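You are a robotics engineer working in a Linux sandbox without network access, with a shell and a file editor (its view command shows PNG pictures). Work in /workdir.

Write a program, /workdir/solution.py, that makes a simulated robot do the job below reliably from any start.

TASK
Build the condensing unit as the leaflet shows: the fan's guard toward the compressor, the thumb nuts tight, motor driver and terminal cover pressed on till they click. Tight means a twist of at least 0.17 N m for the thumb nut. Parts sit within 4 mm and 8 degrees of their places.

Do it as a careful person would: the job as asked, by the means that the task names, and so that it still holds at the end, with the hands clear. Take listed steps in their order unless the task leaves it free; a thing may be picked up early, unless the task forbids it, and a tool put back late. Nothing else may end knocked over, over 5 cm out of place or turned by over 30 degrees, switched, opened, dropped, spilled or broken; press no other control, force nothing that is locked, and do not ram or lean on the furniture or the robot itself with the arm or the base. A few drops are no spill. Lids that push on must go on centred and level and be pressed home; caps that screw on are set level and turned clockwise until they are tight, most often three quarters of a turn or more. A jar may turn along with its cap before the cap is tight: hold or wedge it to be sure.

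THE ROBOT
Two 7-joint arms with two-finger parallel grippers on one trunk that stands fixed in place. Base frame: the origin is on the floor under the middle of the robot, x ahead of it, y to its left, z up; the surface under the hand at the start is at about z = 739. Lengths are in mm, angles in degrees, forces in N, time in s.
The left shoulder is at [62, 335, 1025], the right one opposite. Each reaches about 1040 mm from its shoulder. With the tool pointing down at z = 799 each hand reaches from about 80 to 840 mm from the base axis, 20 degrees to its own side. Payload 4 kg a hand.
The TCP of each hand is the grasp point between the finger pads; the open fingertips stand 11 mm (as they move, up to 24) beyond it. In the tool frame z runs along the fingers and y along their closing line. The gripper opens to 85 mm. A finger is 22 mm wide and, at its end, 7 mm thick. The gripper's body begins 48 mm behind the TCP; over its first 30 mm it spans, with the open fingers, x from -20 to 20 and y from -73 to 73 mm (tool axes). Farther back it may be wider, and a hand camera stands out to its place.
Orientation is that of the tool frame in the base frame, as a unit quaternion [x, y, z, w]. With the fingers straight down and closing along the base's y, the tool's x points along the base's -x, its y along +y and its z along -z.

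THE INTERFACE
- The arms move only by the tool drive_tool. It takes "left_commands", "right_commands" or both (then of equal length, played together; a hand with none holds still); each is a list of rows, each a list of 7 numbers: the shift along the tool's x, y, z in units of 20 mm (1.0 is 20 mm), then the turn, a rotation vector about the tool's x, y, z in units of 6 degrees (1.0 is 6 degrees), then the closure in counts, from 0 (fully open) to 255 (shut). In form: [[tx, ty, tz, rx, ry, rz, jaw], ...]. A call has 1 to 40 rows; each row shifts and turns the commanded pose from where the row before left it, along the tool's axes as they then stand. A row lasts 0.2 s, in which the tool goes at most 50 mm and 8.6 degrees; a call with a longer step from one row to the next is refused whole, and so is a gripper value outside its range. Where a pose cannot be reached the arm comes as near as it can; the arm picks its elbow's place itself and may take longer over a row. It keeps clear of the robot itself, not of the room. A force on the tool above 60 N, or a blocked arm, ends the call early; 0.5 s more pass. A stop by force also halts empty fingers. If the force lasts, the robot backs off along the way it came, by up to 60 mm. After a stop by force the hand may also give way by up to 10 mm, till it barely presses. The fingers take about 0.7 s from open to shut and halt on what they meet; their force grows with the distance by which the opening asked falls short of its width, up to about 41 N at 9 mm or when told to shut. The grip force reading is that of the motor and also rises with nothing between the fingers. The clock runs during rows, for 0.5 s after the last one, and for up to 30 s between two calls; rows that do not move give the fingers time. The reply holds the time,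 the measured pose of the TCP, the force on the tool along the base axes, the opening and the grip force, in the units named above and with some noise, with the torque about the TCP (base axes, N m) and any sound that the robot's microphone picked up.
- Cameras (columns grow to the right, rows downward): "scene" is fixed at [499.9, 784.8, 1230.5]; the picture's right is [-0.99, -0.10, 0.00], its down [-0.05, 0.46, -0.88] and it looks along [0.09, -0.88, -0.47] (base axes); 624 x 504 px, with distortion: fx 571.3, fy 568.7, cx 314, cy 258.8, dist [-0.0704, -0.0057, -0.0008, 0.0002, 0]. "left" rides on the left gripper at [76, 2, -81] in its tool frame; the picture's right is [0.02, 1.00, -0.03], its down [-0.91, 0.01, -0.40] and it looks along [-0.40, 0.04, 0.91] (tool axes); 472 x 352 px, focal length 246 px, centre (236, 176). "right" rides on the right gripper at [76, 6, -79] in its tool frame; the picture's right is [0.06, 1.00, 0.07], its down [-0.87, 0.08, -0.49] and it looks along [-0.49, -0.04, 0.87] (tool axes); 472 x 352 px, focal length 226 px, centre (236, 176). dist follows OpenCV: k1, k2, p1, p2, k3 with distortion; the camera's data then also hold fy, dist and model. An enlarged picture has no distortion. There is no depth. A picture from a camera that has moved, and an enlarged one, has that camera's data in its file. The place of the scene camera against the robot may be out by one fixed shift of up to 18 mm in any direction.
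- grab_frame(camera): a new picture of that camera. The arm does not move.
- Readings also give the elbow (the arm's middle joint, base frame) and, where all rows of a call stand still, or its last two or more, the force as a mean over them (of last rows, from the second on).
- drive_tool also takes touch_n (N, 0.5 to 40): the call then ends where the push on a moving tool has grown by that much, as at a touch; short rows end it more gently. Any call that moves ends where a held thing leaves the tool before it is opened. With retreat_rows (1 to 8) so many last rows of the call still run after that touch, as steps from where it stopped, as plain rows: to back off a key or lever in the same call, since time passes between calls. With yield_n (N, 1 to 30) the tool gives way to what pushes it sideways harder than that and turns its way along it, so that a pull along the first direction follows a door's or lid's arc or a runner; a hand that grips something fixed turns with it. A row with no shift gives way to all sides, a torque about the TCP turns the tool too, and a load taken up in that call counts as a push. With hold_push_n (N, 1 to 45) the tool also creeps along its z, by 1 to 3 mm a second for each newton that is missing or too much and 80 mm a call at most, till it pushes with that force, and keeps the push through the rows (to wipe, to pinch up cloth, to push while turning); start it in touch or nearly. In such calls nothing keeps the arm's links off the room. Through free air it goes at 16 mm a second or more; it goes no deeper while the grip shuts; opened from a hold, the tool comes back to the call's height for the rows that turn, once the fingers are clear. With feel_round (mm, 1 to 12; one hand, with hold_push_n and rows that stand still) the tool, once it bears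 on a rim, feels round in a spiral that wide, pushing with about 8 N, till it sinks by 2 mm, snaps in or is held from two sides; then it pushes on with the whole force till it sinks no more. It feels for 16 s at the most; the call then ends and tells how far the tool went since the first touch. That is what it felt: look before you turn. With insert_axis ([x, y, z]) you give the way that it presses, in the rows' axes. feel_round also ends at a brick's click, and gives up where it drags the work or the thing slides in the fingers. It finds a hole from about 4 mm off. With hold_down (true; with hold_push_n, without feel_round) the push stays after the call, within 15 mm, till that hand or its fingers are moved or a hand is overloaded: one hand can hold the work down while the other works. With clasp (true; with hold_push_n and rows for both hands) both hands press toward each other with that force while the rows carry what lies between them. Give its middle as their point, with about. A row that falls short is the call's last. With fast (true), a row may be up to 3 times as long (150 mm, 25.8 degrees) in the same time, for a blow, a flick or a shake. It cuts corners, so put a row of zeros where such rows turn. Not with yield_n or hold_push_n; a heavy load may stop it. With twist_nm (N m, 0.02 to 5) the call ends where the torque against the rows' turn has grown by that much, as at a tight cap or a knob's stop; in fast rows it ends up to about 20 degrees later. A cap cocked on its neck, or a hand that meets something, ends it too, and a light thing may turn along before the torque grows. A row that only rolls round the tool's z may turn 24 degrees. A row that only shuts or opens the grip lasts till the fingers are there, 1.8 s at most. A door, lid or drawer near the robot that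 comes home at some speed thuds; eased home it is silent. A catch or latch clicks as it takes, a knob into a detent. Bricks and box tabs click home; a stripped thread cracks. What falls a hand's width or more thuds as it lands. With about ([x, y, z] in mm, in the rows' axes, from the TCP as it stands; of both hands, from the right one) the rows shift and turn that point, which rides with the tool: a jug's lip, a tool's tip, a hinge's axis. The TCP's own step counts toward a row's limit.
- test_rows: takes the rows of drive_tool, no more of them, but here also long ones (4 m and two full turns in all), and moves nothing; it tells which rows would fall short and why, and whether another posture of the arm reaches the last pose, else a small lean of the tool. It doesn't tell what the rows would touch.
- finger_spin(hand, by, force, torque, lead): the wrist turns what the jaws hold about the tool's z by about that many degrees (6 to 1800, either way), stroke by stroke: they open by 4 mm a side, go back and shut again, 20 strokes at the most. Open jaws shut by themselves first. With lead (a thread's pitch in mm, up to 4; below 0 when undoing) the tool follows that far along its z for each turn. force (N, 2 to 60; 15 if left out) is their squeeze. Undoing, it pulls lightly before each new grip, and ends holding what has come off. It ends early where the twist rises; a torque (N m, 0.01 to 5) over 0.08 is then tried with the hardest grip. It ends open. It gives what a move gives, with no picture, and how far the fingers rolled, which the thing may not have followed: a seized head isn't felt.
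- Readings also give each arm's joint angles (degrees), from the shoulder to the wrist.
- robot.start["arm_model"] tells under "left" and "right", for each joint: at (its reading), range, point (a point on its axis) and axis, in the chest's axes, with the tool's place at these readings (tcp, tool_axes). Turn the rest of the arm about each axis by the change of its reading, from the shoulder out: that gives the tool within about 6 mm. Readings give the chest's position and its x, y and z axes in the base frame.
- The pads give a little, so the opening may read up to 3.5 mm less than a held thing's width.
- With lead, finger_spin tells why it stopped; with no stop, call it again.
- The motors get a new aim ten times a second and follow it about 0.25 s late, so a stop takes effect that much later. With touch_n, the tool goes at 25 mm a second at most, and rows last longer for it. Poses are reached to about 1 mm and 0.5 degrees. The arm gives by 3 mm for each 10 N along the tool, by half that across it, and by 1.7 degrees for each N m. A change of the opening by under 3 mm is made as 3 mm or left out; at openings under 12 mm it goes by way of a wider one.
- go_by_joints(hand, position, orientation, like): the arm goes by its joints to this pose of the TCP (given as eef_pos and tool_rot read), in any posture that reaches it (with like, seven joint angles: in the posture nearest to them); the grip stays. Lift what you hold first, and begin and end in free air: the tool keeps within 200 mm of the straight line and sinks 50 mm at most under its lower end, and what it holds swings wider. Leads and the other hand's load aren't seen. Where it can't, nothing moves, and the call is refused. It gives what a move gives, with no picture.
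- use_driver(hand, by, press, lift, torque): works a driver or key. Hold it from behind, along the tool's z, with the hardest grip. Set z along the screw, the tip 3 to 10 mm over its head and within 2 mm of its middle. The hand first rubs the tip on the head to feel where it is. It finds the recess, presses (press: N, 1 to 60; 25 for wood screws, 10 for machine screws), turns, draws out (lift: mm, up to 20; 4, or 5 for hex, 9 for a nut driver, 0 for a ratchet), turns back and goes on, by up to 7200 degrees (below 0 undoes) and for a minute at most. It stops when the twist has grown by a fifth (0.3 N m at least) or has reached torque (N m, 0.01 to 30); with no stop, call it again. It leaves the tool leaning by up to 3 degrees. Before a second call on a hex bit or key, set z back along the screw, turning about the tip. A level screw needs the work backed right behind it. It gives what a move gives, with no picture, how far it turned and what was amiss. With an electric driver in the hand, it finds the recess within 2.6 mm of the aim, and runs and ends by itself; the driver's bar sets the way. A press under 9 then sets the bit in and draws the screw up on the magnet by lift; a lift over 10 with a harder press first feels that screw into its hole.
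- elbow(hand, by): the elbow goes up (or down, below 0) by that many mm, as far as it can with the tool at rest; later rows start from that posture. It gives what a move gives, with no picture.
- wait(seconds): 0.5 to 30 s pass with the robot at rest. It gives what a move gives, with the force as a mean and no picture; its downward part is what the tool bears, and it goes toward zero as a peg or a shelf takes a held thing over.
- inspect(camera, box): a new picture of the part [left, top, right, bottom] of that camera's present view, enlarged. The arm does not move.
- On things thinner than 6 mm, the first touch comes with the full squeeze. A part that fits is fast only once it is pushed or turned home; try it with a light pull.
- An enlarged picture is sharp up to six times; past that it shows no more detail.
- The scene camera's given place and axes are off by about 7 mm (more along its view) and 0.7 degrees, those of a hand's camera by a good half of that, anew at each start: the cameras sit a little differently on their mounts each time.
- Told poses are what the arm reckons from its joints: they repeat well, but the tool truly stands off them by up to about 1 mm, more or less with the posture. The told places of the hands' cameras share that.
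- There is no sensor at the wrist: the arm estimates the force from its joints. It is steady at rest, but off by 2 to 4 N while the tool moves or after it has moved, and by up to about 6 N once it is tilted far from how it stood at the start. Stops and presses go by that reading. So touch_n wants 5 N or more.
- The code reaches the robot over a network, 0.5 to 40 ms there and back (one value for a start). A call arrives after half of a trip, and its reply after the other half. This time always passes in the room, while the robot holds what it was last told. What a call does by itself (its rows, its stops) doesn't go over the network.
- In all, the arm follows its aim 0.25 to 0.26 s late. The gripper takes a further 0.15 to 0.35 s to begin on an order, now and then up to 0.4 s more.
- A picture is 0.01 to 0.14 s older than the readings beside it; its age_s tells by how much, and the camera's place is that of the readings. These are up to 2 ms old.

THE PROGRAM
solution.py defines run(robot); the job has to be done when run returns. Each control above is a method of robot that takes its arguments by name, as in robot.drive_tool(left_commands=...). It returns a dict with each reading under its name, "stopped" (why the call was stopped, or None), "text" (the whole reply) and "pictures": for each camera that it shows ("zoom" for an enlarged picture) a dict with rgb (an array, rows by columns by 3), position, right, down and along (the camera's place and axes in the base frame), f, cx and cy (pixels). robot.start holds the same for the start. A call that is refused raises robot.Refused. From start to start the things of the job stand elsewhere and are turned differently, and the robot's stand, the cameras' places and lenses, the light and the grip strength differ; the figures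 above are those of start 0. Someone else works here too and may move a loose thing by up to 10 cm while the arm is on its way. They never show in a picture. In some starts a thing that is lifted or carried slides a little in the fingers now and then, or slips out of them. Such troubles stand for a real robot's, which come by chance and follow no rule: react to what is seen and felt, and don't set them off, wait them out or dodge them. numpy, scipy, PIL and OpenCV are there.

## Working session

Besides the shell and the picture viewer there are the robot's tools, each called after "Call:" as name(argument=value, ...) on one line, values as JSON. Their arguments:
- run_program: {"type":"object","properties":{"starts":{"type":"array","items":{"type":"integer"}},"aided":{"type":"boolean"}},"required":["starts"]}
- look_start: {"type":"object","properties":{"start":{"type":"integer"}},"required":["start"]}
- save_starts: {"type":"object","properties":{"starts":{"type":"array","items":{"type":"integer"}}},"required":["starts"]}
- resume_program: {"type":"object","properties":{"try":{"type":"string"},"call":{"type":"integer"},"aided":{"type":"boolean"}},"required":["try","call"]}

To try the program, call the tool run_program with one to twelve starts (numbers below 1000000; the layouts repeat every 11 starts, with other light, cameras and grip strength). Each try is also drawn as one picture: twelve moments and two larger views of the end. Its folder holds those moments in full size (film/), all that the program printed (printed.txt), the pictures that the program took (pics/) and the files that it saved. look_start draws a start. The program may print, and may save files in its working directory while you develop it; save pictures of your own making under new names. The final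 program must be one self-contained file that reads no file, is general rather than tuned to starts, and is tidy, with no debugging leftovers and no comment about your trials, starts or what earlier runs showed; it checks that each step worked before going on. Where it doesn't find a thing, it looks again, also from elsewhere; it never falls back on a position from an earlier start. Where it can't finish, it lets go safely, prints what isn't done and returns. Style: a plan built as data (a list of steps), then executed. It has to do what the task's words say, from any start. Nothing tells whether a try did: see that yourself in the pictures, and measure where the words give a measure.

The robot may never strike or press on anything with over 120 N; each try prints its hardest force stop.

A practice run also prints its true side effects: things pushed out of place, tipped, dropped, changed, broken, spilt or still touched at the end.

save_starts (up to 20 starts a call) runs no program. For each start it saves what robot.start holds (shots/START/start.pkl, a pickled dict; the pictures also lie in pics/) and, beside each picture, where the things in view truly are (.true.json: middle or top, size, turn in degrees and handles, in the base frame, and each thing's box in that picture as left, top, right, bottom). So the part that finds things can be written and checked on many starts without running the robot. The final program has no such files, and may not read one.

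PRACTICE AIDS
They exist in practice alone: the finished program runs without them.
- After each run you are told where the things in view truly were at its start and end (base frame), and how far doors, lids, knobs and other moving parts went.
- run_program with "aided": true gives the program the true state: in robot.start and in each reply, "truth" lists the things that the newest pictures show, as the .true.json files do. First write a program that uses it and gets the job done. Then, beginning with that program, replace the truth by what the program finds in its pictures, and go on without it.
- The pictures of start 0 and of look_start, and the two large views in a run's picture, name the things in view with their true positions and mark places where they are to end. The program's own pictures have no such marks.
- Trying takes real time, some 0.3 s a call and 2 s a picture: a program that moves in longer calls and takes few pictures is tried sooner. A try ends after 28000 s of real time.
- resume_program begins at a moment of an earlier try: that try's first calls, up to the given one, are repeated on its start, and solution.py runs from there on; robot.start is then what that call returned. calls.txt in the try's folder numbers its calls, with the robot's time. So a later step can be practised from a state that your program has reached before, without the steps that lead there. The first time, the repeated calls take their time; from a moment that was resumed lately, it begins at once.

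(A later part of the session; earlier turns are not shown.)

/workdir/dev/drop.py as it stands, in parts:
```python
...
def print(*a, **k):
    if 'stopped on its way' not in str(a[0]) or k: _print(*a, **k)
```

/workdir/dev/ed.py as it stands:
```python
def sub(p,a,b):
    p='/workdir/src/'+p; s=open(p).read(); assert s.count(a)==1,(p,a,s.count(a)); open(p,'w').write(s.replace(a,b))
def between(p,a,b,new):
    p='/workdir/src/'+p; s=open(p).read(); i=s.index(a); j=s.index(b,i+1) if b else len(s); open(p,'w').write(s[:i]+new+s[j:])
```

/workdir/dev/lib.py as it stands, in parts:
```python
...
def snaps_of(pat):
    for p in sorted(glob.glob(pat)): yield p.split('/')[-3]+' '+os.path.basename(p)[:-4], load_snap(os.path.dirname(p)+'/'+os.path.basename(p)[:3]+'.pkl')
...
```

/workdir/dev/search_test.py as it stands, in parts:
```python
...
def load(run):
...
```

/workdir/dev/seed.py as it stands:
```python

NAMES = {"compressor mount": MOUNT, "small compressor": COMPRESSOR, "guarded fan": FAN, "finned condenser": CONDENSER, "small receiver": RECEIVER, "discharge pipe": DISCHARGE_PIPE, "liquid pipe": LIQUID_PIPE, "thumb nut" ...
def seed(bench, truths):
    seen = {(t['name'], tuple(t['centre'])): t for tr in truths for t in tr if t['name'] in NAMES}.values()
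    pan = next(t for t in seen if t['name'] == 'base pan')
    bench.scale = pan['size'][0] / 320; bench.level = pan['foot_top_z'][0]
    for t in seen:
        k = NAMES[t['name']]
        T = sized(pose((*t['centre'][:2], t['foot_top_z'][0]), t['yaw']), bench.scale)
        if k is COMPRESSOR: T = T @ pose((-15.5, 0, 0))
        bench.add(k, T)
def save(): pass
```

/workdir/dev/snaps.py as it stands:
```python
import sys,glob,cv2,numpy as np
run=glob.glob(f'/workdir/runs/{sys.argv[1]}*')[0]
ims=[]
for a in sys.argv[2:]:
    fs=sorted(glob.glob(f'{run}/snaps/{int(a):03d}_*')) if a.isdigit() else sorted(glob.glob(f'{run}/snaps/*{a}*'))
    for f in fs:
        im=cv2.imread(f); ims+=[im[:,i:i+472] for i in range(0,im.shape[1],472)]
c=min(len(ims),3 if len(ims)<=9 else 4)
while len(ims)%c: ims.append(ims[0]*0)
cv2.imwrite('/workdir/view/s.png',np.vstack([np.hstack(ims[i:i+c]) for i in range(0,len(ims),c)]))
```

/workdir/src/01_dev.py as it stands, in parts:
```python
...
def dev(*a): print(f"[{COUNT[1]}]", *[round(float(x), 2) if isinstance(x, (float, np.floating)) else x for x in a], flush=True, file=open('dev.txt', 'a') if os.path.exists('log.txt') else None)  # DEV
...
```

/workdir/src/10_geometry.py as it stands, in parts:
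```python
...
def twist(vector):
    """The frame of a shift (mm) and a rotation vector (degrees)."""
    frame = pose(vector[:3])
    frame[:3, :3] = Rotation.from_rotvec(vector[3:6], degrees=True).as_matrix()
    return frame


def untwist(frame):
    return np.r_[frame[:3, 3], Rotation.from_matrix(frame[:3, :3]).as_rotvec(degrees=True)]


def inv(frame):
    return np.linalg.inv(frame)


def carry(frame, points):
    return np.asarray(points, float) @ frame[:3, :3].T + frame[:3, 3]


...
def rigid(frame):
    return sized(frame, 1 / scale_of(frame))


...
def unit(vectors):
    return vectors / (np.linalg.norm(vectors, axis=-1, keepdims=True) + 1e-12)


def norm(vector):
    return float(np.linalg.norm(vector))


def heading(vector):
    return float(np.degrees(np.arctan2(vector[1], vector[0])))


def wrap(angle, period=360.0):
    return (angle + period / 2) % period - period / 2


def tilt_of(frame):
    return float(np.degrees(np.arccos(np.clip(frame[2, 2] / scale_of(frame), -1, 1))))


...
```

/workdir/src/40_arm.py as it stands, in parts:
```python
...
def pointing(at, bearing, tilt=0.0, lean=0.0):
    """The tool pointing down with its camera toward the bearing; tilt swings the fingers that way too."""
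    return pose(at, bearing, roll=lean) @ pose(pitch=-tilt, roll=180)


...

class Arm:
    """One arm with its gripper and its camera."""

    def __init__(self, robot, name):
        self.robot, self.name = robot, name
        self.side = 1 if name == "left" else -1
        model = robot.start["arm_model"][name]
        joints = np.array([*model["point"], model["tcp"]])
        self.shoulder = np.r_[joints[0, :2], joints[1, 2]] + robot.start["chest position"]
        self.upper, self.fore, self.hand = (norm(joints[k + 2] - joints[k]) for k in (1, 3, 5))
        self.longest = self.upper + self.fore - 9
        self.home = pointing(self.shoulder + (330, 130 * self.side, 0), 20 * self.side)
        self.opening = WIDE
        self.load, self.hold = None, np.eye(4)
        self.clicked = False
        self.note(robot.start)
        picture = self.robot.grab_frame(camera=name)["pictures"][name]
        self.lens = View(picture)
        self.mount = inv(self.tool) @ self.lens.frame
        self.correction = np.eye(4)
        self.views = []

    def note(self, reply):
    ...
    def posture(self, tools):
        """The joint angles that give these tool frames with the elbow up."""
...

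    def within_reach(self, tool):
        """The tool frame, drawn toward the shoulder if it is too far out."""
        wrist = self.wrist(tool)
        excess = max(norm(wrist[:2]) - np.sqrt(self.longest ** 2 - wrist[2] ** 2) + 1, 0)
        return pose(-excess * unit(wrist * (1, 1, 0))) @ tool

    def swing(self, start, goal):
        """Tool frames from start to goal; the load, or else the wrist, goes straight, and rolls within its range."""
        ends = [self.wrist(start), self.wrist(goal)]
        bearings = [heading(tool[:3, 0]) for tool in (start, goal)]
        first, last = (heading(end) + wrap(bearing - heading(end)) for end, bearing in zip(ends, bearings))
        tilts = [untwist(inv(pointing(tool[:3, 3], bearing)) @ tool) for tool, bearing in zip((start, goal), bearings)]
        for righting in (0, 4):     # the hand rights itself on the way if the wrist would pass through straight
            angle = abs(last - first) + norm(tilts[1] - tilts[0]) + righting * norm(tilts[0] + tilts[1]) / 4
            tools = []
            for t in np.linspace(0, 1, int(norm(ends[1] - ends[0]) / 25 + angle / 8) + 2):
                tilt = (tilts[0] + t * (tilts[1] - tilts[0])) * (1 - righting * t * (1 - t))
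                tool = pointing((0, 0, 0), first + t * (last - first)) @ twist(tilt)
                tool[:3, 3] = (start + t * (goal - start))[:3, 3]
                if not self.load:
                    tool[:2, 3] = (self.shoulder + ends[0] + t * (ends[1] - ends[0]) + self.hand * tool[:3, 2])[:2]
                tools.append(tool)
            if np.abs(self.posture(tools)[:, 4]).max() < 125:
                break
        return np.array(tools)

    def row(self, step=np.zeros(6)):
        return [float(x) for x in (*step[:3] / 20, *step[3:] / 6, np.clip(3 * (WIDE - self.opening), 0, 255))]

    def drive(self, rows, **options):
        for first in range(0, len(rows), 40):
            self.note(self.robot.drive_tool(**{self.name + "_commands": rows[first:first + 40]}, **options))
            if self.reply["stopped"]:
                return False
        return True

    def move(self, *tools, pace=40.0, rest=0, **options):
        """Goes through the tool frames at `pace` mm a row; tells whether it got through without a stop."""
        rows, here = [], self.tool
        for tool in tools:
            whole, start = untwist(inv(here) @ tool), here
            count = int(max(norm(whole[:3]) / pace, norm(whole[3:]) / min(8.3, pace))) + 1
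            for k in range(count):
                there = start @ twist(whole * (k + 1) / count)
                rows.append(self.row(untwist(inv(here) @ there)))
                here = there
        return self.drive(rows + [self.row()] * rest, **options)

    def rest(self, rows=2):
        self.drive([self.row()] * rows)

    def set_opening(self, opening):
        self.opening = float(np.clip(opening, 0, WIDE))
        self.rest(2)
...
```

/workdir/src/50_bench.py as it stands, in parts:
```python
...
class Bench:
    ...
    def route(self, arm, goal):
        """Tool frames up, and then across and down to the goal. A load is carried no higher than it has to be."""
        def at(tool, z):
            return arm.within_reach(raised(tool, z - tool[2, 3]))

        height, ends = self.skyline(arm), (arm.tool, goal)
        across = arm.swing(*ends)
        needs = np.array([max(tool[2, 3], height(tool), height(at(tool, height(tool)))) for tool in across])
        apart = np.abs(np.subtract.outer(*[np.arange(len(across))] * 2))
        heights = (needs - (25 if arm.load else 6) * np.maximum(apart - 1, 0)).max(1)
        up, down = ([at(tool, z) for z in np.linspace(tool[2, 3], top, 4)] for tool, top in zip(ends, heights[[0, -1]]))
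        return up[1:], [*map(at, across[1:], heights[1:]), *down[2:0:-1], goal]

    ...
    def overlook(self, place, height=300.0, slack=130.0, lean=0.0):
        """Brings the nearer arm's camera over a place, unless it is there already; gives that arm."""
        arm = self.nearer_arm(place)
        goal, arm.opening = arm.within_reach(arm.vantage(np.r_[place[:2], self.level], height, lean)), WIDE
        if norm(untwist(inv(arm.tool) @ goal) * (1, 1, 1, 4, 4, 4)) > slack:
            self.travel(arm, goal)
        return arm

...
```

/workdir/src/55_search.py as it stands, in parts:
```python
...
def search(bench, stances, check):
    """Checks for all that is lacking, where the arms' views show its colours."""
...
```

```bash
cd /workdir && for r in runs/032* runs/033*; do awk -v r=${r#runs/} '/== /{step=$3" "$4" "$5" "$6} /down stopped/{n[step]++} END{printf "%s: ",r; for(s in n) printf "%s x%d; ",s,n[s]; print ""}' $r/dev.txt; done; python3 dev/snaps.py 033_start204 _438_ _440_ _441_ _528_ _530_ _531_; cat src/35_fit.py
```

```text
032_start200: set the motor driver x1; set the terminal cover x1; 
032_start201: set thumb nut 3 x1; 
032_start202: set the motor driver x1; set mount 1 129 x1; set mount 2 152 x1; set thumb nut 1 x1; set thumb nut 2 x1; 
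032_start203: set mount 3 198 x2; set mount 2 175 x1; 
033_start204: set the motor driver x1; set the fan 1407 x20; set the terminal cover x1; set the condenser 1814 x1; set the receiver 1763 x1; set the fan 1612 x1; 
033_start205: set thumb nut 3 x1; set the fan 1974 x1; set thumb nut 2 x3; 
033_start206: set thumb nut 3 x1; set the fan 1433 x1; set mount 2 152 x1; 
033_start207: set the receiver 1766 x2; set the motor driver x1; set the terminal cover x3; set thumb nut 1 x1; set thumb nut 2 x1; 
033_start208: set the fan 1528 x1; set thumb nut 3 x1; set the motor driver x1; set the terminal cover x1; set thumb nut 1 x1; set thumb nut 2 x1; 
033_start209: set thumb nut 3 x1; set the motor driver x1; 
033_start210: set thumb nut 3 x1; set the terminal cover x1; 
033_start212: set the motor driver x1; set mount 3 204 x1; 


def seek(mesh, frames, views, others, radius, step):
    """Slides the mesh over the level from each frame; gives (score, frame) for each, the best first."""
    line = np.arange(-np.ceil(radius / step), np.ceil(radius / step) + 1) * step
    shifts = np.array([(x, y, 0) for x in line for y in line if np.hypot(x, y) <= radius + step])
    found = []
    for frame in frames:
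        scores, weight = np.zeros(len(shifts)), 20.0
        for view in views:
            blur = step * view.f / view.depth(carry(frame, mesh.middle))
            local, normals, rim = view.trace(mesh, frame, others, 6)
            pixels = np.rint(view.project(carry(frame, local) + shifts[:, None])).astype(int)
            u, v = np.clip(pixels, 0, view.size - 1).transpose(2, 0, 1)
            ways = np.rint(np.arctan2(normals[:, 1], normals[:, 0]) * 8 / np.pi).astype(int) % 8
            weights = np.where(rim, 1, 0.5)
            scores += (view.edge_map(blur)[ways, v, u] * view.holds(pixels)) @ weights
            weight += weights.sum()
        found.append((scores.max() / weight, pose(shifts[scores.argmax()]) @ frame))
    return sorted(found, key=itemgetter(0), reverse=True)


def fit(mesh, frame, views, others, slack, doubts=(1.5, 1, 0.6, 0.4, 0.3), pivot=None):
    """Moves a mesh onto the edges in the views.

    slack is how far it is likely to be off in shift (3), turn (3) and size (percent), in the pivot's frame.
    """
    pivot = pose(carry(frame, mesh.middle * (slack[6] == 0))) if pivot is None else pivot
    stiffness = np.diag(1 / np.maximum(slack, 1e-6) ** 2)
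    rest, moved = inv(pivot) @ frame, np.zeros(7)
    for doubt in doubts:
        traces = [(view, *view.trace(mesh, frame, others)) for view in views]
        for _ in range(2):
            normal, pull = stiffness.copy(), stiffness @ moved
            for view, local, normals, rim in traces:
                if len(local):
                    points = carry(frame, local)
                    planes, trust = view.match(points, normals, doubt)
                    misses = ((points - view.eye) * planes).sum(1)
                    noise = np.hypot(0.5 * view.depth(points) / view.f, 0.08)
                    weights = trust * np.where(rim, 0.2, 0.1) / noise ** 2
                    weights /= (1 + (misses / np.maximum(1.5 * noise, doubt / 1.5)) ** 2) ** 2
                    planes, arms = planes @ pivot[:3, :3], carry(inv(pivot), points) - moved[:3]
                    slopes = np.c_[planes, np.radians(np.cross(arms, planes)), (arms * planes).sum(1) / 100]
                    normal += slopes.T @ (slopes * weights[:, None])
                    pull += slopes.T @ (misses * weights)
            moved -= np.linalg.solve(normal, pull)
            frame = pivot @ sized(twist(moved), 1 + moved[6] / 100) @ rest
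    return frame


def tally(mesh, frame, views, others, known=()):
    """How much of the mesh's visible edges shows where it should, not counting known solids' edges; and of how much."""
    hits, total = 0.0, 5.0
    for view in views:
        local, normals, rim = view.trace(mesh, frame, others, 4)
        if len(local):
            points = carry(frame, local)
            pixels, zoom = view.project(points), view.f / view.depth(points)
            offsets, heights = view.steps(pixels, normals, 5)
            shown = ((np.abs(offsets) < 0.6 + 0.3 * zoom[:, None]) & (heights > 11)).any(1)
            for solid, place in known:
                theirs = view.project(carry(place, view.trace(solid, place, [(mesh, frame)], 2)[0]))
                shown &= cKDTree(theirs).query(pixels)[0] > 1 + zoom
            weights = np.where(rim, 1, 0.4)
            hits += weights @ shown
            total += weights.sum()
    return hits, total


def support(mesh, frame, views, others, known=()):
    """The share of the mesh's visible edges that the views bear out."""
    return np.divide(*tally(mesh, frame, views, others, known))


def best_of(mesh, frames, views, others):
    """The frame that explains the most edges with the fewest missing: (support, frame)."""
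    hits, totals = np.transpose([tally(mesh, frame, views, others) for frame in frames])
    best = np.argmax(hits ** 2 / totals)
    return hits[best] / totals[best], frames[best]


def locate(kind, frames, views, others, radius, turn):
    """Where a resting thing is, within `radius` mm and `turn` degrees of one of the frames: (support, frame)."""
    mesh, tipped = kind.mesh, tilt_of(frames[0]) > 0.01
    reach = np.linalg.norm((mesh.corners - mesh.middle) @ frames[0][:2, :3].T, axis=1).max()
    sidelong = unit(views[0].eye - carry(frames[0], mesh.middle))[2] < 0.6
    if sidelong:
        frames = [raised(frame, by) for frame in frames for by in (-1.5, 0, 1.5)]
    for step in [10] * (radius > 50) + [min(radius / 8, 4)] * (radius > 8) + [min(0.4 + reach / 300, 0.8)]:
        notch = np.degrees(1.5 * step / reach)
        yaws = np.arange(-np.ceil(turn / notch), np.ceil(turn / notch) + 1) * notch
        frames = [turned(frame, yaw, mesh.middle * UP) for frame in frames for yaw in yaws
                  if abs(yaw) <= (kind.period_in(frame) + notch) / 2]
        frames = [frame for _, frame in seek(mesh, frames, views, others, radius, step)[:3]]
        radius, turn = max(7, 1.5 * step), notch / 2
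    slack = np.multiply((2, 2, 1, 2, 2, 3, 0), (1, 1, tipped or sidelong, tipped, tipped, 1, 0))
    frames = [fit(mesh, frame, views, others, slack, (0.8, 0.5, 0.3)) for frame in frames[:2]]
    return best_of(mesh, frames, views, others)


def roam(mesh, frames, views, others, slack, rounds, pivot=None):
    """Fits a mesh from each of the frames, and then from random nudges of the best fit so far: (support, frame)."""
    def settle(frame):
        return fit(mesh, frame, views, others, (*slack, 0), (slack[0] / 2, slack[0] / 3, 1, 0.6, 0.3), pivot)

    share, best = best_of(mesh, [settle(frame) for frame in frames], views, others)
    for nudge in np.random.default_rng(0).normal(0, slack, (rounds, 6)):
        about = pose(carry(best, mesh.middle)) if pivot is None else pivot
        share, best = best_of(mesh, [best, settle(about @ twist(nudge) @ inv(about) @ best)], views, others)
    return share, best
```

View /workdir/view/s.png

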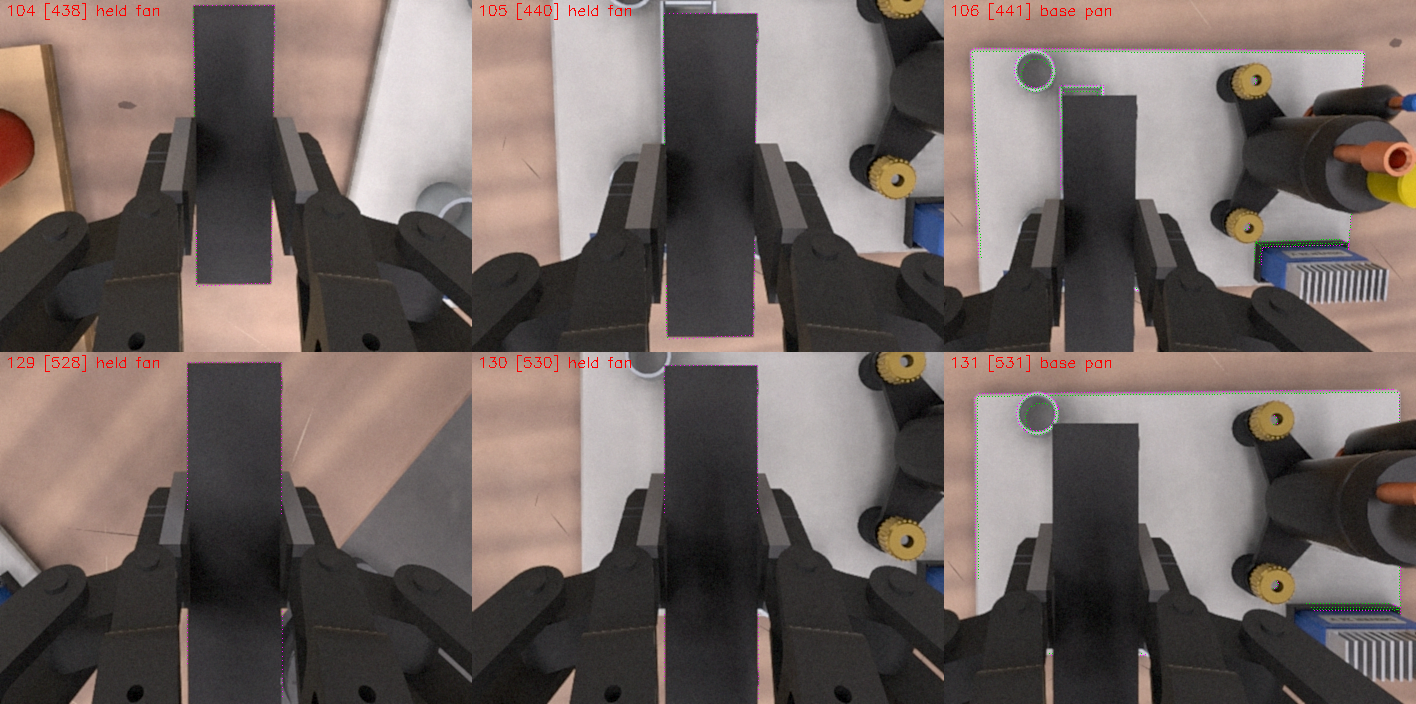

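```bash
cd /workdir && cat > /tmp/t.py <<'E'
exec(open('/workdir/dev/lib.py').read())
def truths(run):
    f=open(f'/workdir/runs/{run}/truth.pkl','rb'); T={}
    try:
      while 1:
        c,n,t=pickle.load(f); T[c]=t
    except EOFError: return T
for run in sorted(glob.glob('/workdir/runs/03[23]*')):
  run=os.path.basename(run); T=truths(run)
  for name,(k,F,seed_,views,others,tool,gap) in list(snaps_of(f'/workdir/runs/{run}/snaps/*held_fan.png'))[:3]+list(snaps_of(f'/workdir/runs/{run}/snaps/*_530_held_fan.png')):
    c=int(name.split('_')[2]); t=[x for x in T[c] if x['name']=='guarded fan']
    if t: print(name,(carry(F,k.mesh.middle)-t[0]['centre'])@rigid(F)[:3,:3],round(tilt_of(F),1),t[0]['tilt'],round(heading(F[:,0])-t[0]['yaw'],1),'in tool: y',round(carry(inv(tool)@F,(0,0,80))[1],2),round(carry(inv(tool)@F,(0,0,0))[1],2))
E
python3 /tmp/t.py
```

```text
032_start200 116_492_held_fan [ 0.21 -0.17 -0.11] 0.4 0 0.2 in tool: y -0.06 0.4
032_start200 117_494_held_fan [-0.41  0.1   0.19] 0.4 0 0.4 in tool: y 0.01 0.44
032_start202 140_607_held_fan [0.18 0.6  0.99] 0.2 0 0.3 in tool: y -0.01 -0.37
032_start202 141_609_held_fan [-0.03  0.09  1.62] 0.3 0 -0.7 in tool: y -0.04 -0.41
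032_start203 122_518_held_fan [-0.41  0.68  0.08] 0.6 0 0.3 in tool: y -0.16 0.12
032_start203 123_520_held_fan [-0.42 -0.04  0.3 ] 0.5 1 0.1 in tool: y 0.21 0.22
033_start204 104_438_held_fan [-3.14 -0.54  0.25] 3.8 0 -0.2 in tool: y -0.94 -6.29
033_start204 105_440_held_fan [-3.2   0.25  0.57] 0.1 4 0.2 in tool: y -1.13 -6.49
033_start204 107_446_held_fan [-2.98  0.38  0.33] 0.6 4 0.2 in tool: y -0.9 -6.14
033_start204 130_530_held_fan [-0.08 -0.69  0.02] 0.1 0 -0.1 in tool: y -0.28 0.47
033_start205 164_699_held_fan [0.19 0.58 0.4 ] 0.1 0 0.3 in tool: y 0.22 0.2
033_start205 165_701_held_fan [ 0.5  -0.03 -0.12] 0.2 0 -0.4 in tool: y 0.26 0.32
033_start206 105_452_held_fan [ 0.26  0.33 -0.05] 0.2 0 -0.2 in tool: y -0.29 0.33
033_start206 106_454_held_fan [-0.28 -0.17 -0.22] 0.1 0 0.1 in tool: y -0.12 0.45
033_start207 126_550_held_fan [-0.68  0.11 -0.03] 0.2 0 -0.2 in tool: y -0.43 0.39
033_start207 127_552_held_fan [0.33 0.11 0.37] 0.4 1 -0.1 in tool: y 0.05 1.06
033_start208 119_480_held_fan [-0.56 -0.18  0.64] 0.2 0 0.5 in tool: y -0.08 -0.53
033_start208 120_482_held_fan [-0.14 -0.49  0.57] 0.2 0 0.3 in tool: y 0.24 -0.4
033_start209 110_475_held_fan [0.22 0.48 0.35] 0.3 0 0.3 in tool: y -0.09 -0.28
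033_start209 111_477_held_fan [ 0.44 -0.14  0.54] 0.2 0 -0.2 in tool: y -0.02 -0.35
033_start210 141_666_held_fan [0.48 0.4  0.46] 0.2 0 0.2 in tool: y -0.36 -0.37
033_start210 142_668_held_fan [-0.08  0.31  0.75] 0.4 0 0.4 in tool: y 0.17 -0.06
033_start212 111_494_held_fan [-0.63  0.32 -0.39] 0.2 0 0.0 in tool: y -0.18 0.35
033_start212 119_530_held_fan [ 0.05 -0.19  0.  ] 0.3 0 0.5 in tool: y 0.17 -0.3
033_start212 120_532_held_fan [-0.17  0.43  0.51] 0.2 0 -0.2 in tool: y -0.2 -0.69
033_start212 119_530_held_fan [ 0.05 -0.19  0.  ] 0.3 0 0.5 in tool: y 0.17 -0.3
```

```bash
cd /workdir && cat > /tmp/t.py <<'E'
import re
for s in (204,205,206,207,212):
    L=[l for l in open(f'/workdir/runs/033_start{s}/log.txt') if ' drive_tool ' in l or 'go_by' in l]
    D=[(int(l[1:l.index(']')]),l.strip()) for l in open(f'/workdir/runs/033_start{s}/dev.txt') if '==' in l or ' grip ' in l]
    prev=''
    for l in L:
        if 'out of reach' in l and 'out of reach' not in prev:
            n=int(l.split()[0]); p=re.findall(r'\[[^\[\]]*\]',l); q=re.findall(r'\[[^\[\]]*\]',prev[prev.index('}'):])
            f=lambda x:[round(v) for v in eval(x)]
            print(s,n,l[l.index('{')+2:l.index('}')][:22],[d for c,d in D if c<n][-1][:60],'\n    from',f(q[0]),f(q[3]),'to',f(p[0]),f(p[3]),re.search(r'\(row.*?joint [\d, ]+',l).group(0))
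        prev=l
E
python3 /tmp/t.py
```

```text
204 635 right_commands': 40 [624] grip liquid pipe ('right', 0, -48, -48, 0.0, 5.5, 3.5) 
    from [643, 263, 815] [59, 76, -4, 35, 58, 58, 90] to [507, 2, 862] [57, 79, 36, 22, 0, 117, 52] (row 21: joint 6 
204 652 right_commands': 40 [651] grip discharge pipe ('left', 0, 23, 23, 0.4, 9.8, 5.2) 
    from [649, -49, 972] [44, 39, 50, 98, 91, -56, 102] to [383, -432, 1023] [6, 8, 28, 103, 175, -73, 175] (row 33: joint 5, 7 
205 141 right_commands': 40 [130] grip compressor ('right', 0, -54, -54, 0.0, 4.6, 3.6) 
    from [820, -113, 855] [0, 56, -14, 81, -104, 16, -49] to [561, -86, 884] [3, 81, -46, 21, 2, 117, -59] (row 22: joint 6 
205 152 right_commands': 23 [150] grip thumb nut ('left', 0, -42, -42, 0.0, 8.0, 5.9) 
    from [314, -346, 986] [-38, 15, -56, 112, -160, -78, -164] to [366, -418, 1018] [-42, 8, -30, 104, -175, -72, -175] (row 15: joint 5, 7 
205 163 left_commands': 40 [150] grip thumb nut ('left', 0, -42, -42, 0.0, 8.0, 5.9) 
    from [704, -85, 798] [42, 76, -24, 37, 69, 74, 79] to [572, 89, 919] [45, 72, 41, 22, -6, 118, 55] (row 24: joint 6 
205 179 left_commands': 40, 't [150] grip thumb nut ('left', 0, -42, -42, 0.0, 8.0, 5.9) 
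    from [555, 83, 903] [39, 69, 21, 25, 0, 117, 30] to [555, 85, 901] [38, 70, 21, 24, 0, 118, 30] (row 1: joint 6 
205 197 left_commands': 15 [150] grip thumb nut ('left', 0, -42, -42, 0.0, 8.0, 5.9) 
    from [580, 65, 870] [21, 75, -12, 14, 1, 118, -20] to [583, 66, 868] [20, 75, -12, 14, 0, 117, -22] (row 1: joint 6 
205 200 left_commands': 40 [198] == trouble 371 
    from [583, 66, 868] [20, 75, -12, 14, 0, 117, -22] to [560, 68, 906] [22, 70, -16, 21, 6, 118, -14] (row 6: joint 6 
206 524 left_commands': 5 [513] grip discharge pipe ('left', 0, 24, 24, 0.0, 3.6, 4.9) 
    from [686, 27, 962] [38, 65, 15, 18, 10, 98, -83] to [695, 22, 962] [36, 71, 17, 2, 8, 106, -82] (row 3: joint 4 
206 538 left_commands': 7 [513] grip discharge pipe ('left', 0, 24, 24, 0.0, 3.6, 4.9) 
    from [712, 30, 901] [37, 71, 16, 16, 9, 94, -83] to [702, 18, 945] [37, 73, 28, 2, -2, 105, -82] (row 4: joint 4 
207 490 left_commands': 31 [482] grip motor driver ('left', 0, -30, -30, 0.0, 3.3, 6.2) 
    from [877, 277, 804] [-4, 79, -63, 39, 89, 67, 116] to [630, 330, 845] [1, 76, -15, 16, 19, 117, 9] (row 29: joint 6 
207 498 left_commands': 7 [482] grip motor driver ('left', 0, -30, -30, 0.0, 3.3, 6.2) 
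    from [623, 336, 792] [0, 76, -8, 26, 13, 108, 9] to [636, 332, 822] [3, 80, 6, 12, 0, 118, 13] (row 4: joint 6 
212 413 right_commands': 40 [405] grip motor driver ('right', 0, -42, -42, 0.0, 3.5, 7.0 
    from [895, -257, 809] [30, 78, 53, 38, -20, 48, 128] to [587, -216, 827] [24, 78, 19, 23, 1, 117, 30] (row 19: joint 6 
212 415 right_commands': 18 [405] grip motor driver ('right', 0, -42, -42, 0.0, 3.5, 7.0 
    from [587, -216, 826] [24, 78, 19, 23, 1, 117, 30] to [586, -214, 826] [23, 78, 19, 22, 0, 118, 29] (row 1: joint 6 
212 417 right_commands': 40 [415] == trouble 1385 
    from [586, -215, 826] [24, 78, 19, 22, 0, 118, 29] to [569, -208, 827] [13, 76, -5, 26, 5, 117, 0] (row 11: joint 6 
```

```bash
cd /workdir && python3 - <<'E'
exec(open('dev/ed.py').read())
sub('40_arm.py','''        self.longest = self.upper + self.fore - 9
''','')
between('40_arm.py','    def within_reach(','    def row(','''    def within_reach(self, tool):
        """The tool frame, drawn toward the shoulder as far as the elbow and the wrist need it."""
        tools = np.tile(tool, (200, 1, 1))
        tools[:, :3, 3] -= np.outer(2 * np.arange(200), unit(self.wrist(tool) * (1, 1, 0)))
        bend, wrist = self.posture(tools)[:, [3, 5]].T
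        return tools[np.argmax((bend > 18) & (wrist < 114))]

    def swing(self, start, goal):
        """Tool frames from start to goal, in which the wrist stays within its range.

        The load, or else the wrist, goes straight. The hand rights itself on the way if that suits the arm better.
        """
        def way(righting):
            angle = abs(last - first) + norm(tilts[1] - tilts[0]) + righting * norm(tilts[0] + tilts[1]) / 4
            tools = []
            for t in np.linspace(0, 1, int(norm(ends[1] - ends[0]) / 25 + angle / 8) + 2):
                tilt = (tilts[0] + t * (tilts[1] - tilts[0])) * max(1 - righting * t * (1 - t), 0)
                tool = pointing((0, 0, 0), first + t * (last - first)) @ twist(tilt)
                tool[:3, 3] = (start + t * (goal - start))[:3, 3]
                if not self.load:
                    tool[:2, 3] = (self.shoulder + ends[0] + t * (ends[1] - ends[0]) + self.hand * tool[:3, 2])[:2]
                tools.append(tool)
            drawn = np.array([self.within_reach(tool) for tool in tools])
            excess = np.abs(self.posture(drawn)[:, [4, 6]]) - (125, 165)
            return 5 * righting + np.abs(drawn - tools).max() + 10 * excess.max(initial=0), np.array(tools)

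        def bearing(tool):
            """Where the camera is, counted on past a half turn if the wrist is rolled that far."""
            guess = heading(self.wrist(tool)) - self.side * self.posture(tool)[0, [4, 6]].sum()
            return guess + wrap(heading(tool[:3, 0]) - guess)

        ends, first, last = [self.wrist(start), self.wrist(goal)], bearing(start), bearing(goal)
        tilts = [untwist(inv(pointing(tool[:3, 3], bearing(tool))) @ tool) for tool in (start, goal)]
        return min(map(way, (0, 4, 8)), key=itemgetter(0))[1]

''')
between('40_arm.py','    def drive(','    def rest(','''    def drive(self, rows, **options):
        """Plays the rows; tells whether they ran through, without a stop and without falling short."""
        for first in range(0, len(rows), 40):
            self.note(self.robot.drive_tool(**{self.name + "_commands": rows[first:first + 40]}, **options))
            if self.reply["stopped"] or "out of reach" in self.reply["text"]:
                return False
        return True

    def move(self, *tools, pace=40.0, rest=0, **options):
        """Goes through the tool frames at `pace` mm a row; tells whether it got there, or nearly, without a stop."""
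        rows, here = [], self.tool
        for tool in tools:
            whole, start = untwist(inv(here) @ tool), here
            count = int(max(norm(whole[:3]) / pace, norm(whole[3:]) / min(8.3, pace))) + 1
            for k in range(count):
                there = start @ twist(whole * (k + 1) / count)
                rows.append(self.row(untwist(inv(here) @ there)))
                here = there
        if self.drive(rows + [self.row()] * rest, **options):
            return True
        if not self.reply["stopped"]: dev("short", untwist(inv(here) @ self.tool))  # DEV
        return not self.reply["stopped"] and apart(self.tool, here) < 30

''')
sub('40_arm.py','''class Arm:''','''def apart(tool, other):
    """How far two tool frames are apart; a degree counts as 4 mm."""
    return norm(untwist(inv(tool) @ other) * (1, 1, 1, 4, 4, 4))


class Arm:''')
sub('50_bench.py','norm(untwist(inv(arm.tool) @ goal) * (1, 1, 1, 4, 4, 4)) > slack','apart(arm.tool, goal) > slack')
sub('50_bench.py','''        apart = np.abs(np.subtract.outer(*[np.arange(len(across))] * 2))
        heights = (needs - (25 if arm.load else 6) * np.maximum(apart - 1, 0)).max(1)''','''        steps = np.abs(np.subtract.outer(*[np.arange(len(across))] * 2))
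        heights = (needs - (25 if arm.load else 6) * np.maximum(steps - 1, 0)).max(1)''')
E
grep -n "reply\[\"stopped\"\]\|\.move(" src/[5-8]*.py | grep -v DEV | cut -c1-150
```

```text
src/50_bench.py:130:            through = arm.move(*tools, pace=30 if arm.load else 45, rest=2)
src/50_bench.py:133:                through = arm.move(tools[-1], rest=2) and arm.tool[2, 3] > tools[-1][2, 3] - 10
src/55_search.py:69:        if not arm.move(arm.vantage(pan.at, 140), rest=2):
src/55_search.py:77:        arm.move(arm.vantage(pan.at))
src/70_skills.py:9:    arm.move(backed(arm.tool, 25), lookout(arm.tool, 25), pace=15, rest=2)
src/70_skills.py:26:    arm.move(backed(tool, 25), rest=2)
src/70_skills.py:27:    if any(arm.move(tool, touch_n=8) or norm(arm.tool[:3, 3] - tool[:3, 3]) < 2 for _ in range(2)):
src/70_skills.py:45:    arm.move(raised(arm.tool, grip.handle.lift), pace=10, rest=2)
src/70_skills.py:47:        if thing.at[2] < clear and not arm.reply["stopped"]:    # too heavy this far out
src/70_skills.py:49:            arm.move(pose(25 * unit((arm.shoulder - thing.at) * (1, 1, 0))) @ arm.tool, pace=10, rest=2)
src/70_skills.py:57:            arm.move(raised(aim, -past), pace=4, touch_n=force)
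src/70_skills.py:65:    arm.move(raised(aim, arm.tool[2, 3] - aim[2, 3]), pace=20)
src/70_skills.py:163:    giver.move(backed(giver.tool, 25), backed(giver.tool, 200), pace=20)
src/70_skills.py:223:    if not (arm.move(*tools, pace=20, rest=2) and arm.grips):
src/70_skills.py:284:    arm.move(raised(touch, 12), raised(touch, 4), pace=15)
src/70_skills.py:288:            arm.move(raised(touch, -preload), pace=3)
src/70_skills.py:289:        arm.move(raised(touch, -50), pace=3, touch_n=force)
src/70_skills.py:291:        arm.move(raised(touch, 4), pace=5)
src/70_skills.py:294:    arm.move(raised(touch, 25), pace=15)
src/70_skills.py:388:    arm.move(pose(move) @ start, pace=6)
src/70_skills.py:400:        if not arm.move(pose(nut.at) @ hold, pace=10, rest=2):
src/70_skills.py:441:            arm.move(raised(arm.tool, 30), pace=15)
src/70_skills.py:443:        arm.move(pose(nut.at) @ holds[0])
```

```bash
cd /workdir && wc -l src/* && cat src/40_arm.py
```

```text
    24 src/00_head.py
    42 src/01_dev.py
   181 src/10_geometry.py
   224 src/20_models.py
   105 src/30_view.py
   111 src/35_fit.py
   130 src/37_colour.py
   230 src/40_arm.py
   180 src/50_bench.py
   265 src/55_search.py
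   109 src/60_grips.py
   448 src/70_skills.py
    92 src/80_plan.py
  2141 total


# ---------------------------------------------------------------- an arm

EASY_MOMENT = 33.8      # N m that a shoulder lifts briskly, the arm's own weight included


def pointing(at, bearing, tilt=0.0, lean=0.0):
    """The tool pointing down with its camera toward the bearing; tilt swings the fingers that way too."""
    return pose(at, bearing, roll=lean) @ pose(pitch=-tilt, roll=180)


def backed(tool, by):
    return tool @ pose((0, 0, -by))


def apart(tool, other):
    """How far two tool frames are apart; a degree counts as 4 mm."""
    return norm(untwist(inv(tool) @ other) * (1, 1, 1, 4, 4, 4))


class Arm:
    """One arm with its gripper and its camera."""

    def __init__(self, robot, name):
        self.robot, self.name = robot, name
        self.side = 1 if name == "left" else -1
        model = robot.start["arm_model"][name]
        joints = np.array([*model["point"], model["tcp"]])
        self.shoulder = np.r_[joints[0, :2], joints[1, 2]] + robot.start["chest position"]
        self.upper, self.fore, self.hand = (norm(joints[k + 2] - joints[k]) for k in (1, 3, 5))
        self.home = pointing(self.shoulder + (330, 130 * self.side, 0), 20 * self.side)
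        self.opening = WIDE
        self.load, self.hold = None, np.eye(4)
        self.clicked = False
        self.note(robot.start)
        picture = self.robot.grab_frame(camera=name)["pictures"][name]
        self.lens = View(picture)
        self.mount = inv(self.tool) @ self.lens.frame
        self.correction = np.eye(4)
        self.views = []

    def note(self, reply):
        self.reply = reply
        self.tool = pose(reply[self.name + "_eef_pos"])
        self.tool[:3, :3] = Rotation.from_quat(reply[self.name + "_tool_rot"]).as_matrix()
        self.gap = reply[self.name + "_finger_gap"]
        self.force = np.array(reply[self.name + "_ft_force"])
        self.torque = np.array(reply[self.name + "_wrist_torque"])
        self.clicked |= bool(re.search("heard.*(snap|click)", reply["text"]))
        if self.load:
            self.load.frame = self.tool @ self.hold
        return reply

    @property
    def grips(self):
        return self.reply[self.name + "_finger_force"] > 4 and self.gap > self.opening + 1

    @property
    def wound(self):
        """Whether the joints have strayed far from the posture with the elbow up."""
        return np.abs(self.reply[self.name + "_joint angles"] - self.posture(self.tool)).max() > 35

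    def take(self, thing):
        """From now on the thing rides with the tool."""
        self.load, self.hold = thing, inv(self.tool) @ thing.frame

    def vantage(self, place, height=300.0, lean=0.0):
        """A tool frame from which the camera looks down on a place, past the fingers; with a lean, from one side."""
        way = (place - self.shoulder) * (1, 1, 0)
        out = np.clip(norm(way) - 0.4 * height, 450, 800)
        return pose(place, heading(way), roll=lean) @ pointing((out - norm(way), 0, height), 0, 38)

    def wrist(self, tools):
        return tools[..., :3, 3] - self.hand * tools[..., :3, 2] - self.shoulder

    def posture(self, tools):
        """The joint angles that give these tool frames with the elbow up."""
        tools = np.reshape(tools, (-1, 4, 4))
        wrist = self.wrist(tools)
        span = np.linalg.norm(wrist, axis=1)
        bend = np.arccos(np.clip((span ** 2 - self.upper ** 2 - self.fore ** 2) / (2 * self.upper * self.fore), -1, 1))
        turn = np.arctan2(wrist[:, 1], wrist[:, 0])
        dip = np.arccos(wrist[:, 2] / span) - np.arctan2(np.sin(bend), self.upper / self.fore + np.cos(bend))
        m = Rotation.from_euler("ZY", np.c_[turn, dip + bend]).inv().as_matrix() @ tools[:, :3, :3]
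        angles = np.c_[-turn, dip, 0 * dip, bend, np.arctan2(m[:, 1, 2], m[:, 0, 2]),
                       np.arccos(np.clip(m[:, 2, 2], -1, 1)), np.arctan2(-m[:, 2, 1], m[:, 2, 0])]
        return np.degrees(angles) * self.side ** np.arange(1, 8)

    def strain(self, tools, weight=0.0):
        """How awkward each tool frame is with a load of that weight (N): 0 if easy, infinite if out of reach."""
        tools = np.reshape(tools, (-1, 4, 4))
        _, dip, _, bend, swivel, wrist, roll = np.abs(self.posture(tools)).T
        out = np.linalg.norm(tools[:, :2, 3] - self.shoulder[:2], axis=1) / 1000
        moment = 16.4 * np.sin(np.radians(dip)) + 6.1 * np.sin(np.radians(dip + bend)) + (11.9 + weight) * out
        strain = np.maximum([(36 - bend) / 6, (25 - wrist) / 6, 3 * (moment - EASY_MOMENT)], 0).sum(0)
        able = (bend > 18) & (bend < 140) & (wrist > 10) & (wrist < 114) & (roll < 160) & (swivel < 120)
        return np.where(able, strain + (roll / 110) ** 2, np.inf)

    def within_reach(self, tool):
        """The tool frame, drawn toward the shoulder as far as the elbow and the wrist need it."""
        tools = np.tile(tool, (200, 1, 1))
        tools[:, :3, 3] -= np.outer(2 * np.arange(200), unit(self.wrist(tool) * (1, 1, 0)))
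        bend, wrist = self.posture(tools)[:, [3, 5]].T
        return tools[np.argmax((bend > 18) & (wrist < 114))]

    def swing(self, start, goal):
        """Tool frames from start to goal, in which the wrist stays within its range.

        The load, or else the wrist, goes straight. The hand rights itself on the way if that suits the arm better.
        """
        def way(righting):
            angle = abs(last - first) + norm(tilts[1] - tilts[0]) + righting * norm(tilts[0] + tilts[1]) / 4
            tools = []
            for t in np.linspace(0, 1, int(norm(ends[1] - ends[0]) / 25 + angle / 8) + 2):
                tilt = (tilts[0] + t * (tilts[1] - tilts[0])) * max(1 - righting * t * (1 - t), 0)
                tool = pointing((0, 0, 0), first + t * (last - first)) @ twist(tilt)
                tool[:3, 3] = (start + t * (goal - start))[:3, 3]
                if not self.load:
                    tool[:2, 3] = (self.shoulder + ends[0] + t * (ends[1] - ends[0]) + self.hand * tool[:3, 2])[:2]
                tools.append(tool)
            drawn = np.array([self.within_reach(tool) for tool in tools])
            excess = np.abs(self.posture(drawn)[:, [4, 6]]) - (125, 165)
            return 5 * righting + np.abs(drawn - tools).max() + 10 * excess.max(initial=0), np.array(tools)

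        def bearing(tool):
            """Where the camera is, counted on past a half turn if the wrist is rolled that far."""
            guess = heading(self.wrist(tool)) - self.side * self.posture(tool)[0, [4, 6]].sum()
            return guess + wrap(heading(tool[:3, 0]) - guess)

        ends, first, last = [self.wrist(start), self.wrist(goal)], bearing(start), bearing(goal)
        tilts = [untwist(inv(pointing(tool[:3, 3], bearing(tool))) @ tool) for tool in (start, goal)]
        return min(map(way, (0, 4, 8)), key=itemgetter(0))[1]

    def row(self, step=np.zeros(6)):
        return [float(x) for x in (*step[:3] / 20, *step[3:] / 6, np.clip(3 * (WIDE - self.opening), 0, 255))]

    def drive(self, rows, **options):
        """Plays the rows; tells whether they ran through, without a stop and without falling short."""
        for first in range(0, len(rows), 40):
            self.note(self.robot.drive_tool(**{self.name + "_commands": rows[first:first + 40]}, **options))
            if self.reply["stopped"] or "out of reach" in self.reply["text"]:
                return False
        return True

    def move(self, *tools, pace=40.0, rest=0, **options):
        """Goes through the tool frames at `pace` mm a row; tells whether it got there, or nearly, without a stop."""
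        rows, here = [], self.tool
        for tool in tools:
            whole, start = untwist(inv(here) @ tool), here
            count = int(max(norm(whole[:3]) / pace, norm(whole[3:]) / min(8.3, pace))) + 1
            for k in range(count):
                there = start @ twist(whole * (k + 1) / count)
                rows.append(self.row(untwist(inv(here) @ there)))
                here = there
        if self.drive(rows + [self.row()] * rest, **options):
            return True
        if not self.reply["stopped"]: dev("short", untwist(inv(here) @ self.tool))  # DEV
        return not self.reply["stopped"] and apart(self.tool, here) < 30

    def rest(self, rows=2):
        self.drive([self.row()] * rows)

    def set_opening(self, opening):
        self.opening = float(np.clip(opening, 0, WIDE))
        self.rest(2)

    def unwind(self):
        """Goes home by the joints, which leaves the elbow up and the wrist in the middle of its range."""
        self.note(self.robot.go_by_joints(
            hand=self.name, position=self.home[:3, 3].tolist(), like=self.posture(self.home)[0].tolist(),
            orientation=Rotation.from_matrix(self.home[:3, :3]).as_quat().tolist()))

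    def look(self, points=None, margin=8.0):
        """A view enlarged round the points, or the camera's whole view."""
        self.lens.frame = self.tool @ self.mount @ self.correction
        size = self.lens.size
        middle = half = size / 2
        if points is not None:
            pixels = self.lens.project(points)
            border = margin * self.lens.f / self.lens.depth(points).mean()
            low, high = np.clip([pixels.min(0) - border, pixels.max(0) + border], 0, size)
            half = half * max(((high - low) / size).max(), 1 / 6)
            middle = np.clip((low + high) / 2, half, size - half)
        box = np.rint([*middle - half, *middle + half]).astype(int).tolist()
        picture = self.robot.inspect(camera=self.name, box=box)["pictures"]["zoom"]
        View.last = round(self.gap)  # DEV
        return View(picture, self.correction, [(fingers_mesh(round(self.gap)), self.tool)])

    def clear_view(self, tool, place):
        """The tool frame, shifted on its level till the camera sees a place past the fingers and their load."""
        def cost(shifted):
            return norm(shifted - tool) + 1.5 * norm((shifted @ self.mount)[:2, 3] - place[:2])

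        ring = lathe([(6, 0), (16, 0)], "", pose(place), 8)[0].reshape(-1, 3)
        solids = [(fingers_mesh(round(self.gap)), np.eye(4)), (self.load.kind.mesh, self.hold)]
        tools = sorted((pose((x, y, 0)) @ tool for x, y in itertools.product(range(-160, 161, 20), repeat=2)), key=cost)
        self.lens.frame = self.mount
        return next((shifted for shifted, strain in zip(tools, self.strain(tools))
                     if np.isfinite(strain) and self.lens.shows(carry(inv(shifted), ring), solids).all()), tool)

    def look_at_pads(self):
        """Views of the two finger pads, in the tool's frame."""
        corners = np.array(list(itertools.product((-11, 11), (self.gap / 2, self.gap / 2 + 7), (-27, 12))))
        views = [self.look(carry(self.tool, corners * (1, side, 1)), 10) for side in (-1, 1)]
        for view in views:
            view.frame = inv(self.tool) @ view.frame
            view.covers = [(fingers_mesh(round(self.gap), pads=False), np.eye(4))]
        return views

    def correct(self, change):
        """Moves the camera on the hand, in the views that are kept too."""
        self.correction = self.correction @ change
        for view in self.views:
            view.frame = view.frame @ change

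    def calibrate(self, views):
        """Finds how the camera really sits on the hand, from where it sees the finger pads."""
        pads, camera = pads_mesh(self.gap), self.mount
        best = 0.6, np.eye(4)
        for shift in itertools.product((0, -5, 5), repeat=3):
            seen = camera @ pose(shift) @ inv(camera)
            seen = fit(pads, seen, views, [], (6, 6, 6, 0.3, 0.3, 0.3, 0), (4, 3, 2, 1.5, 1), camera)
            seen = fit(pads, seen, views, [], (3, 3, 3, 2, 2, 2, 0), (1, 0.5, 0.3, 0.2, 0.1), camera)
            best = max(best, (support(pads, seen, views, []), seen), key=itemgetter(0))
            if best[0] > 0.88:
                break
        self.correct(inv(camera) @ inv(best[1]) @ camera)
        dev("calibration", self.name, best[0], untwist(self.correction))  # DEV
        snap("pads", views[:2], [(pads, best[1])])  # DEV
```

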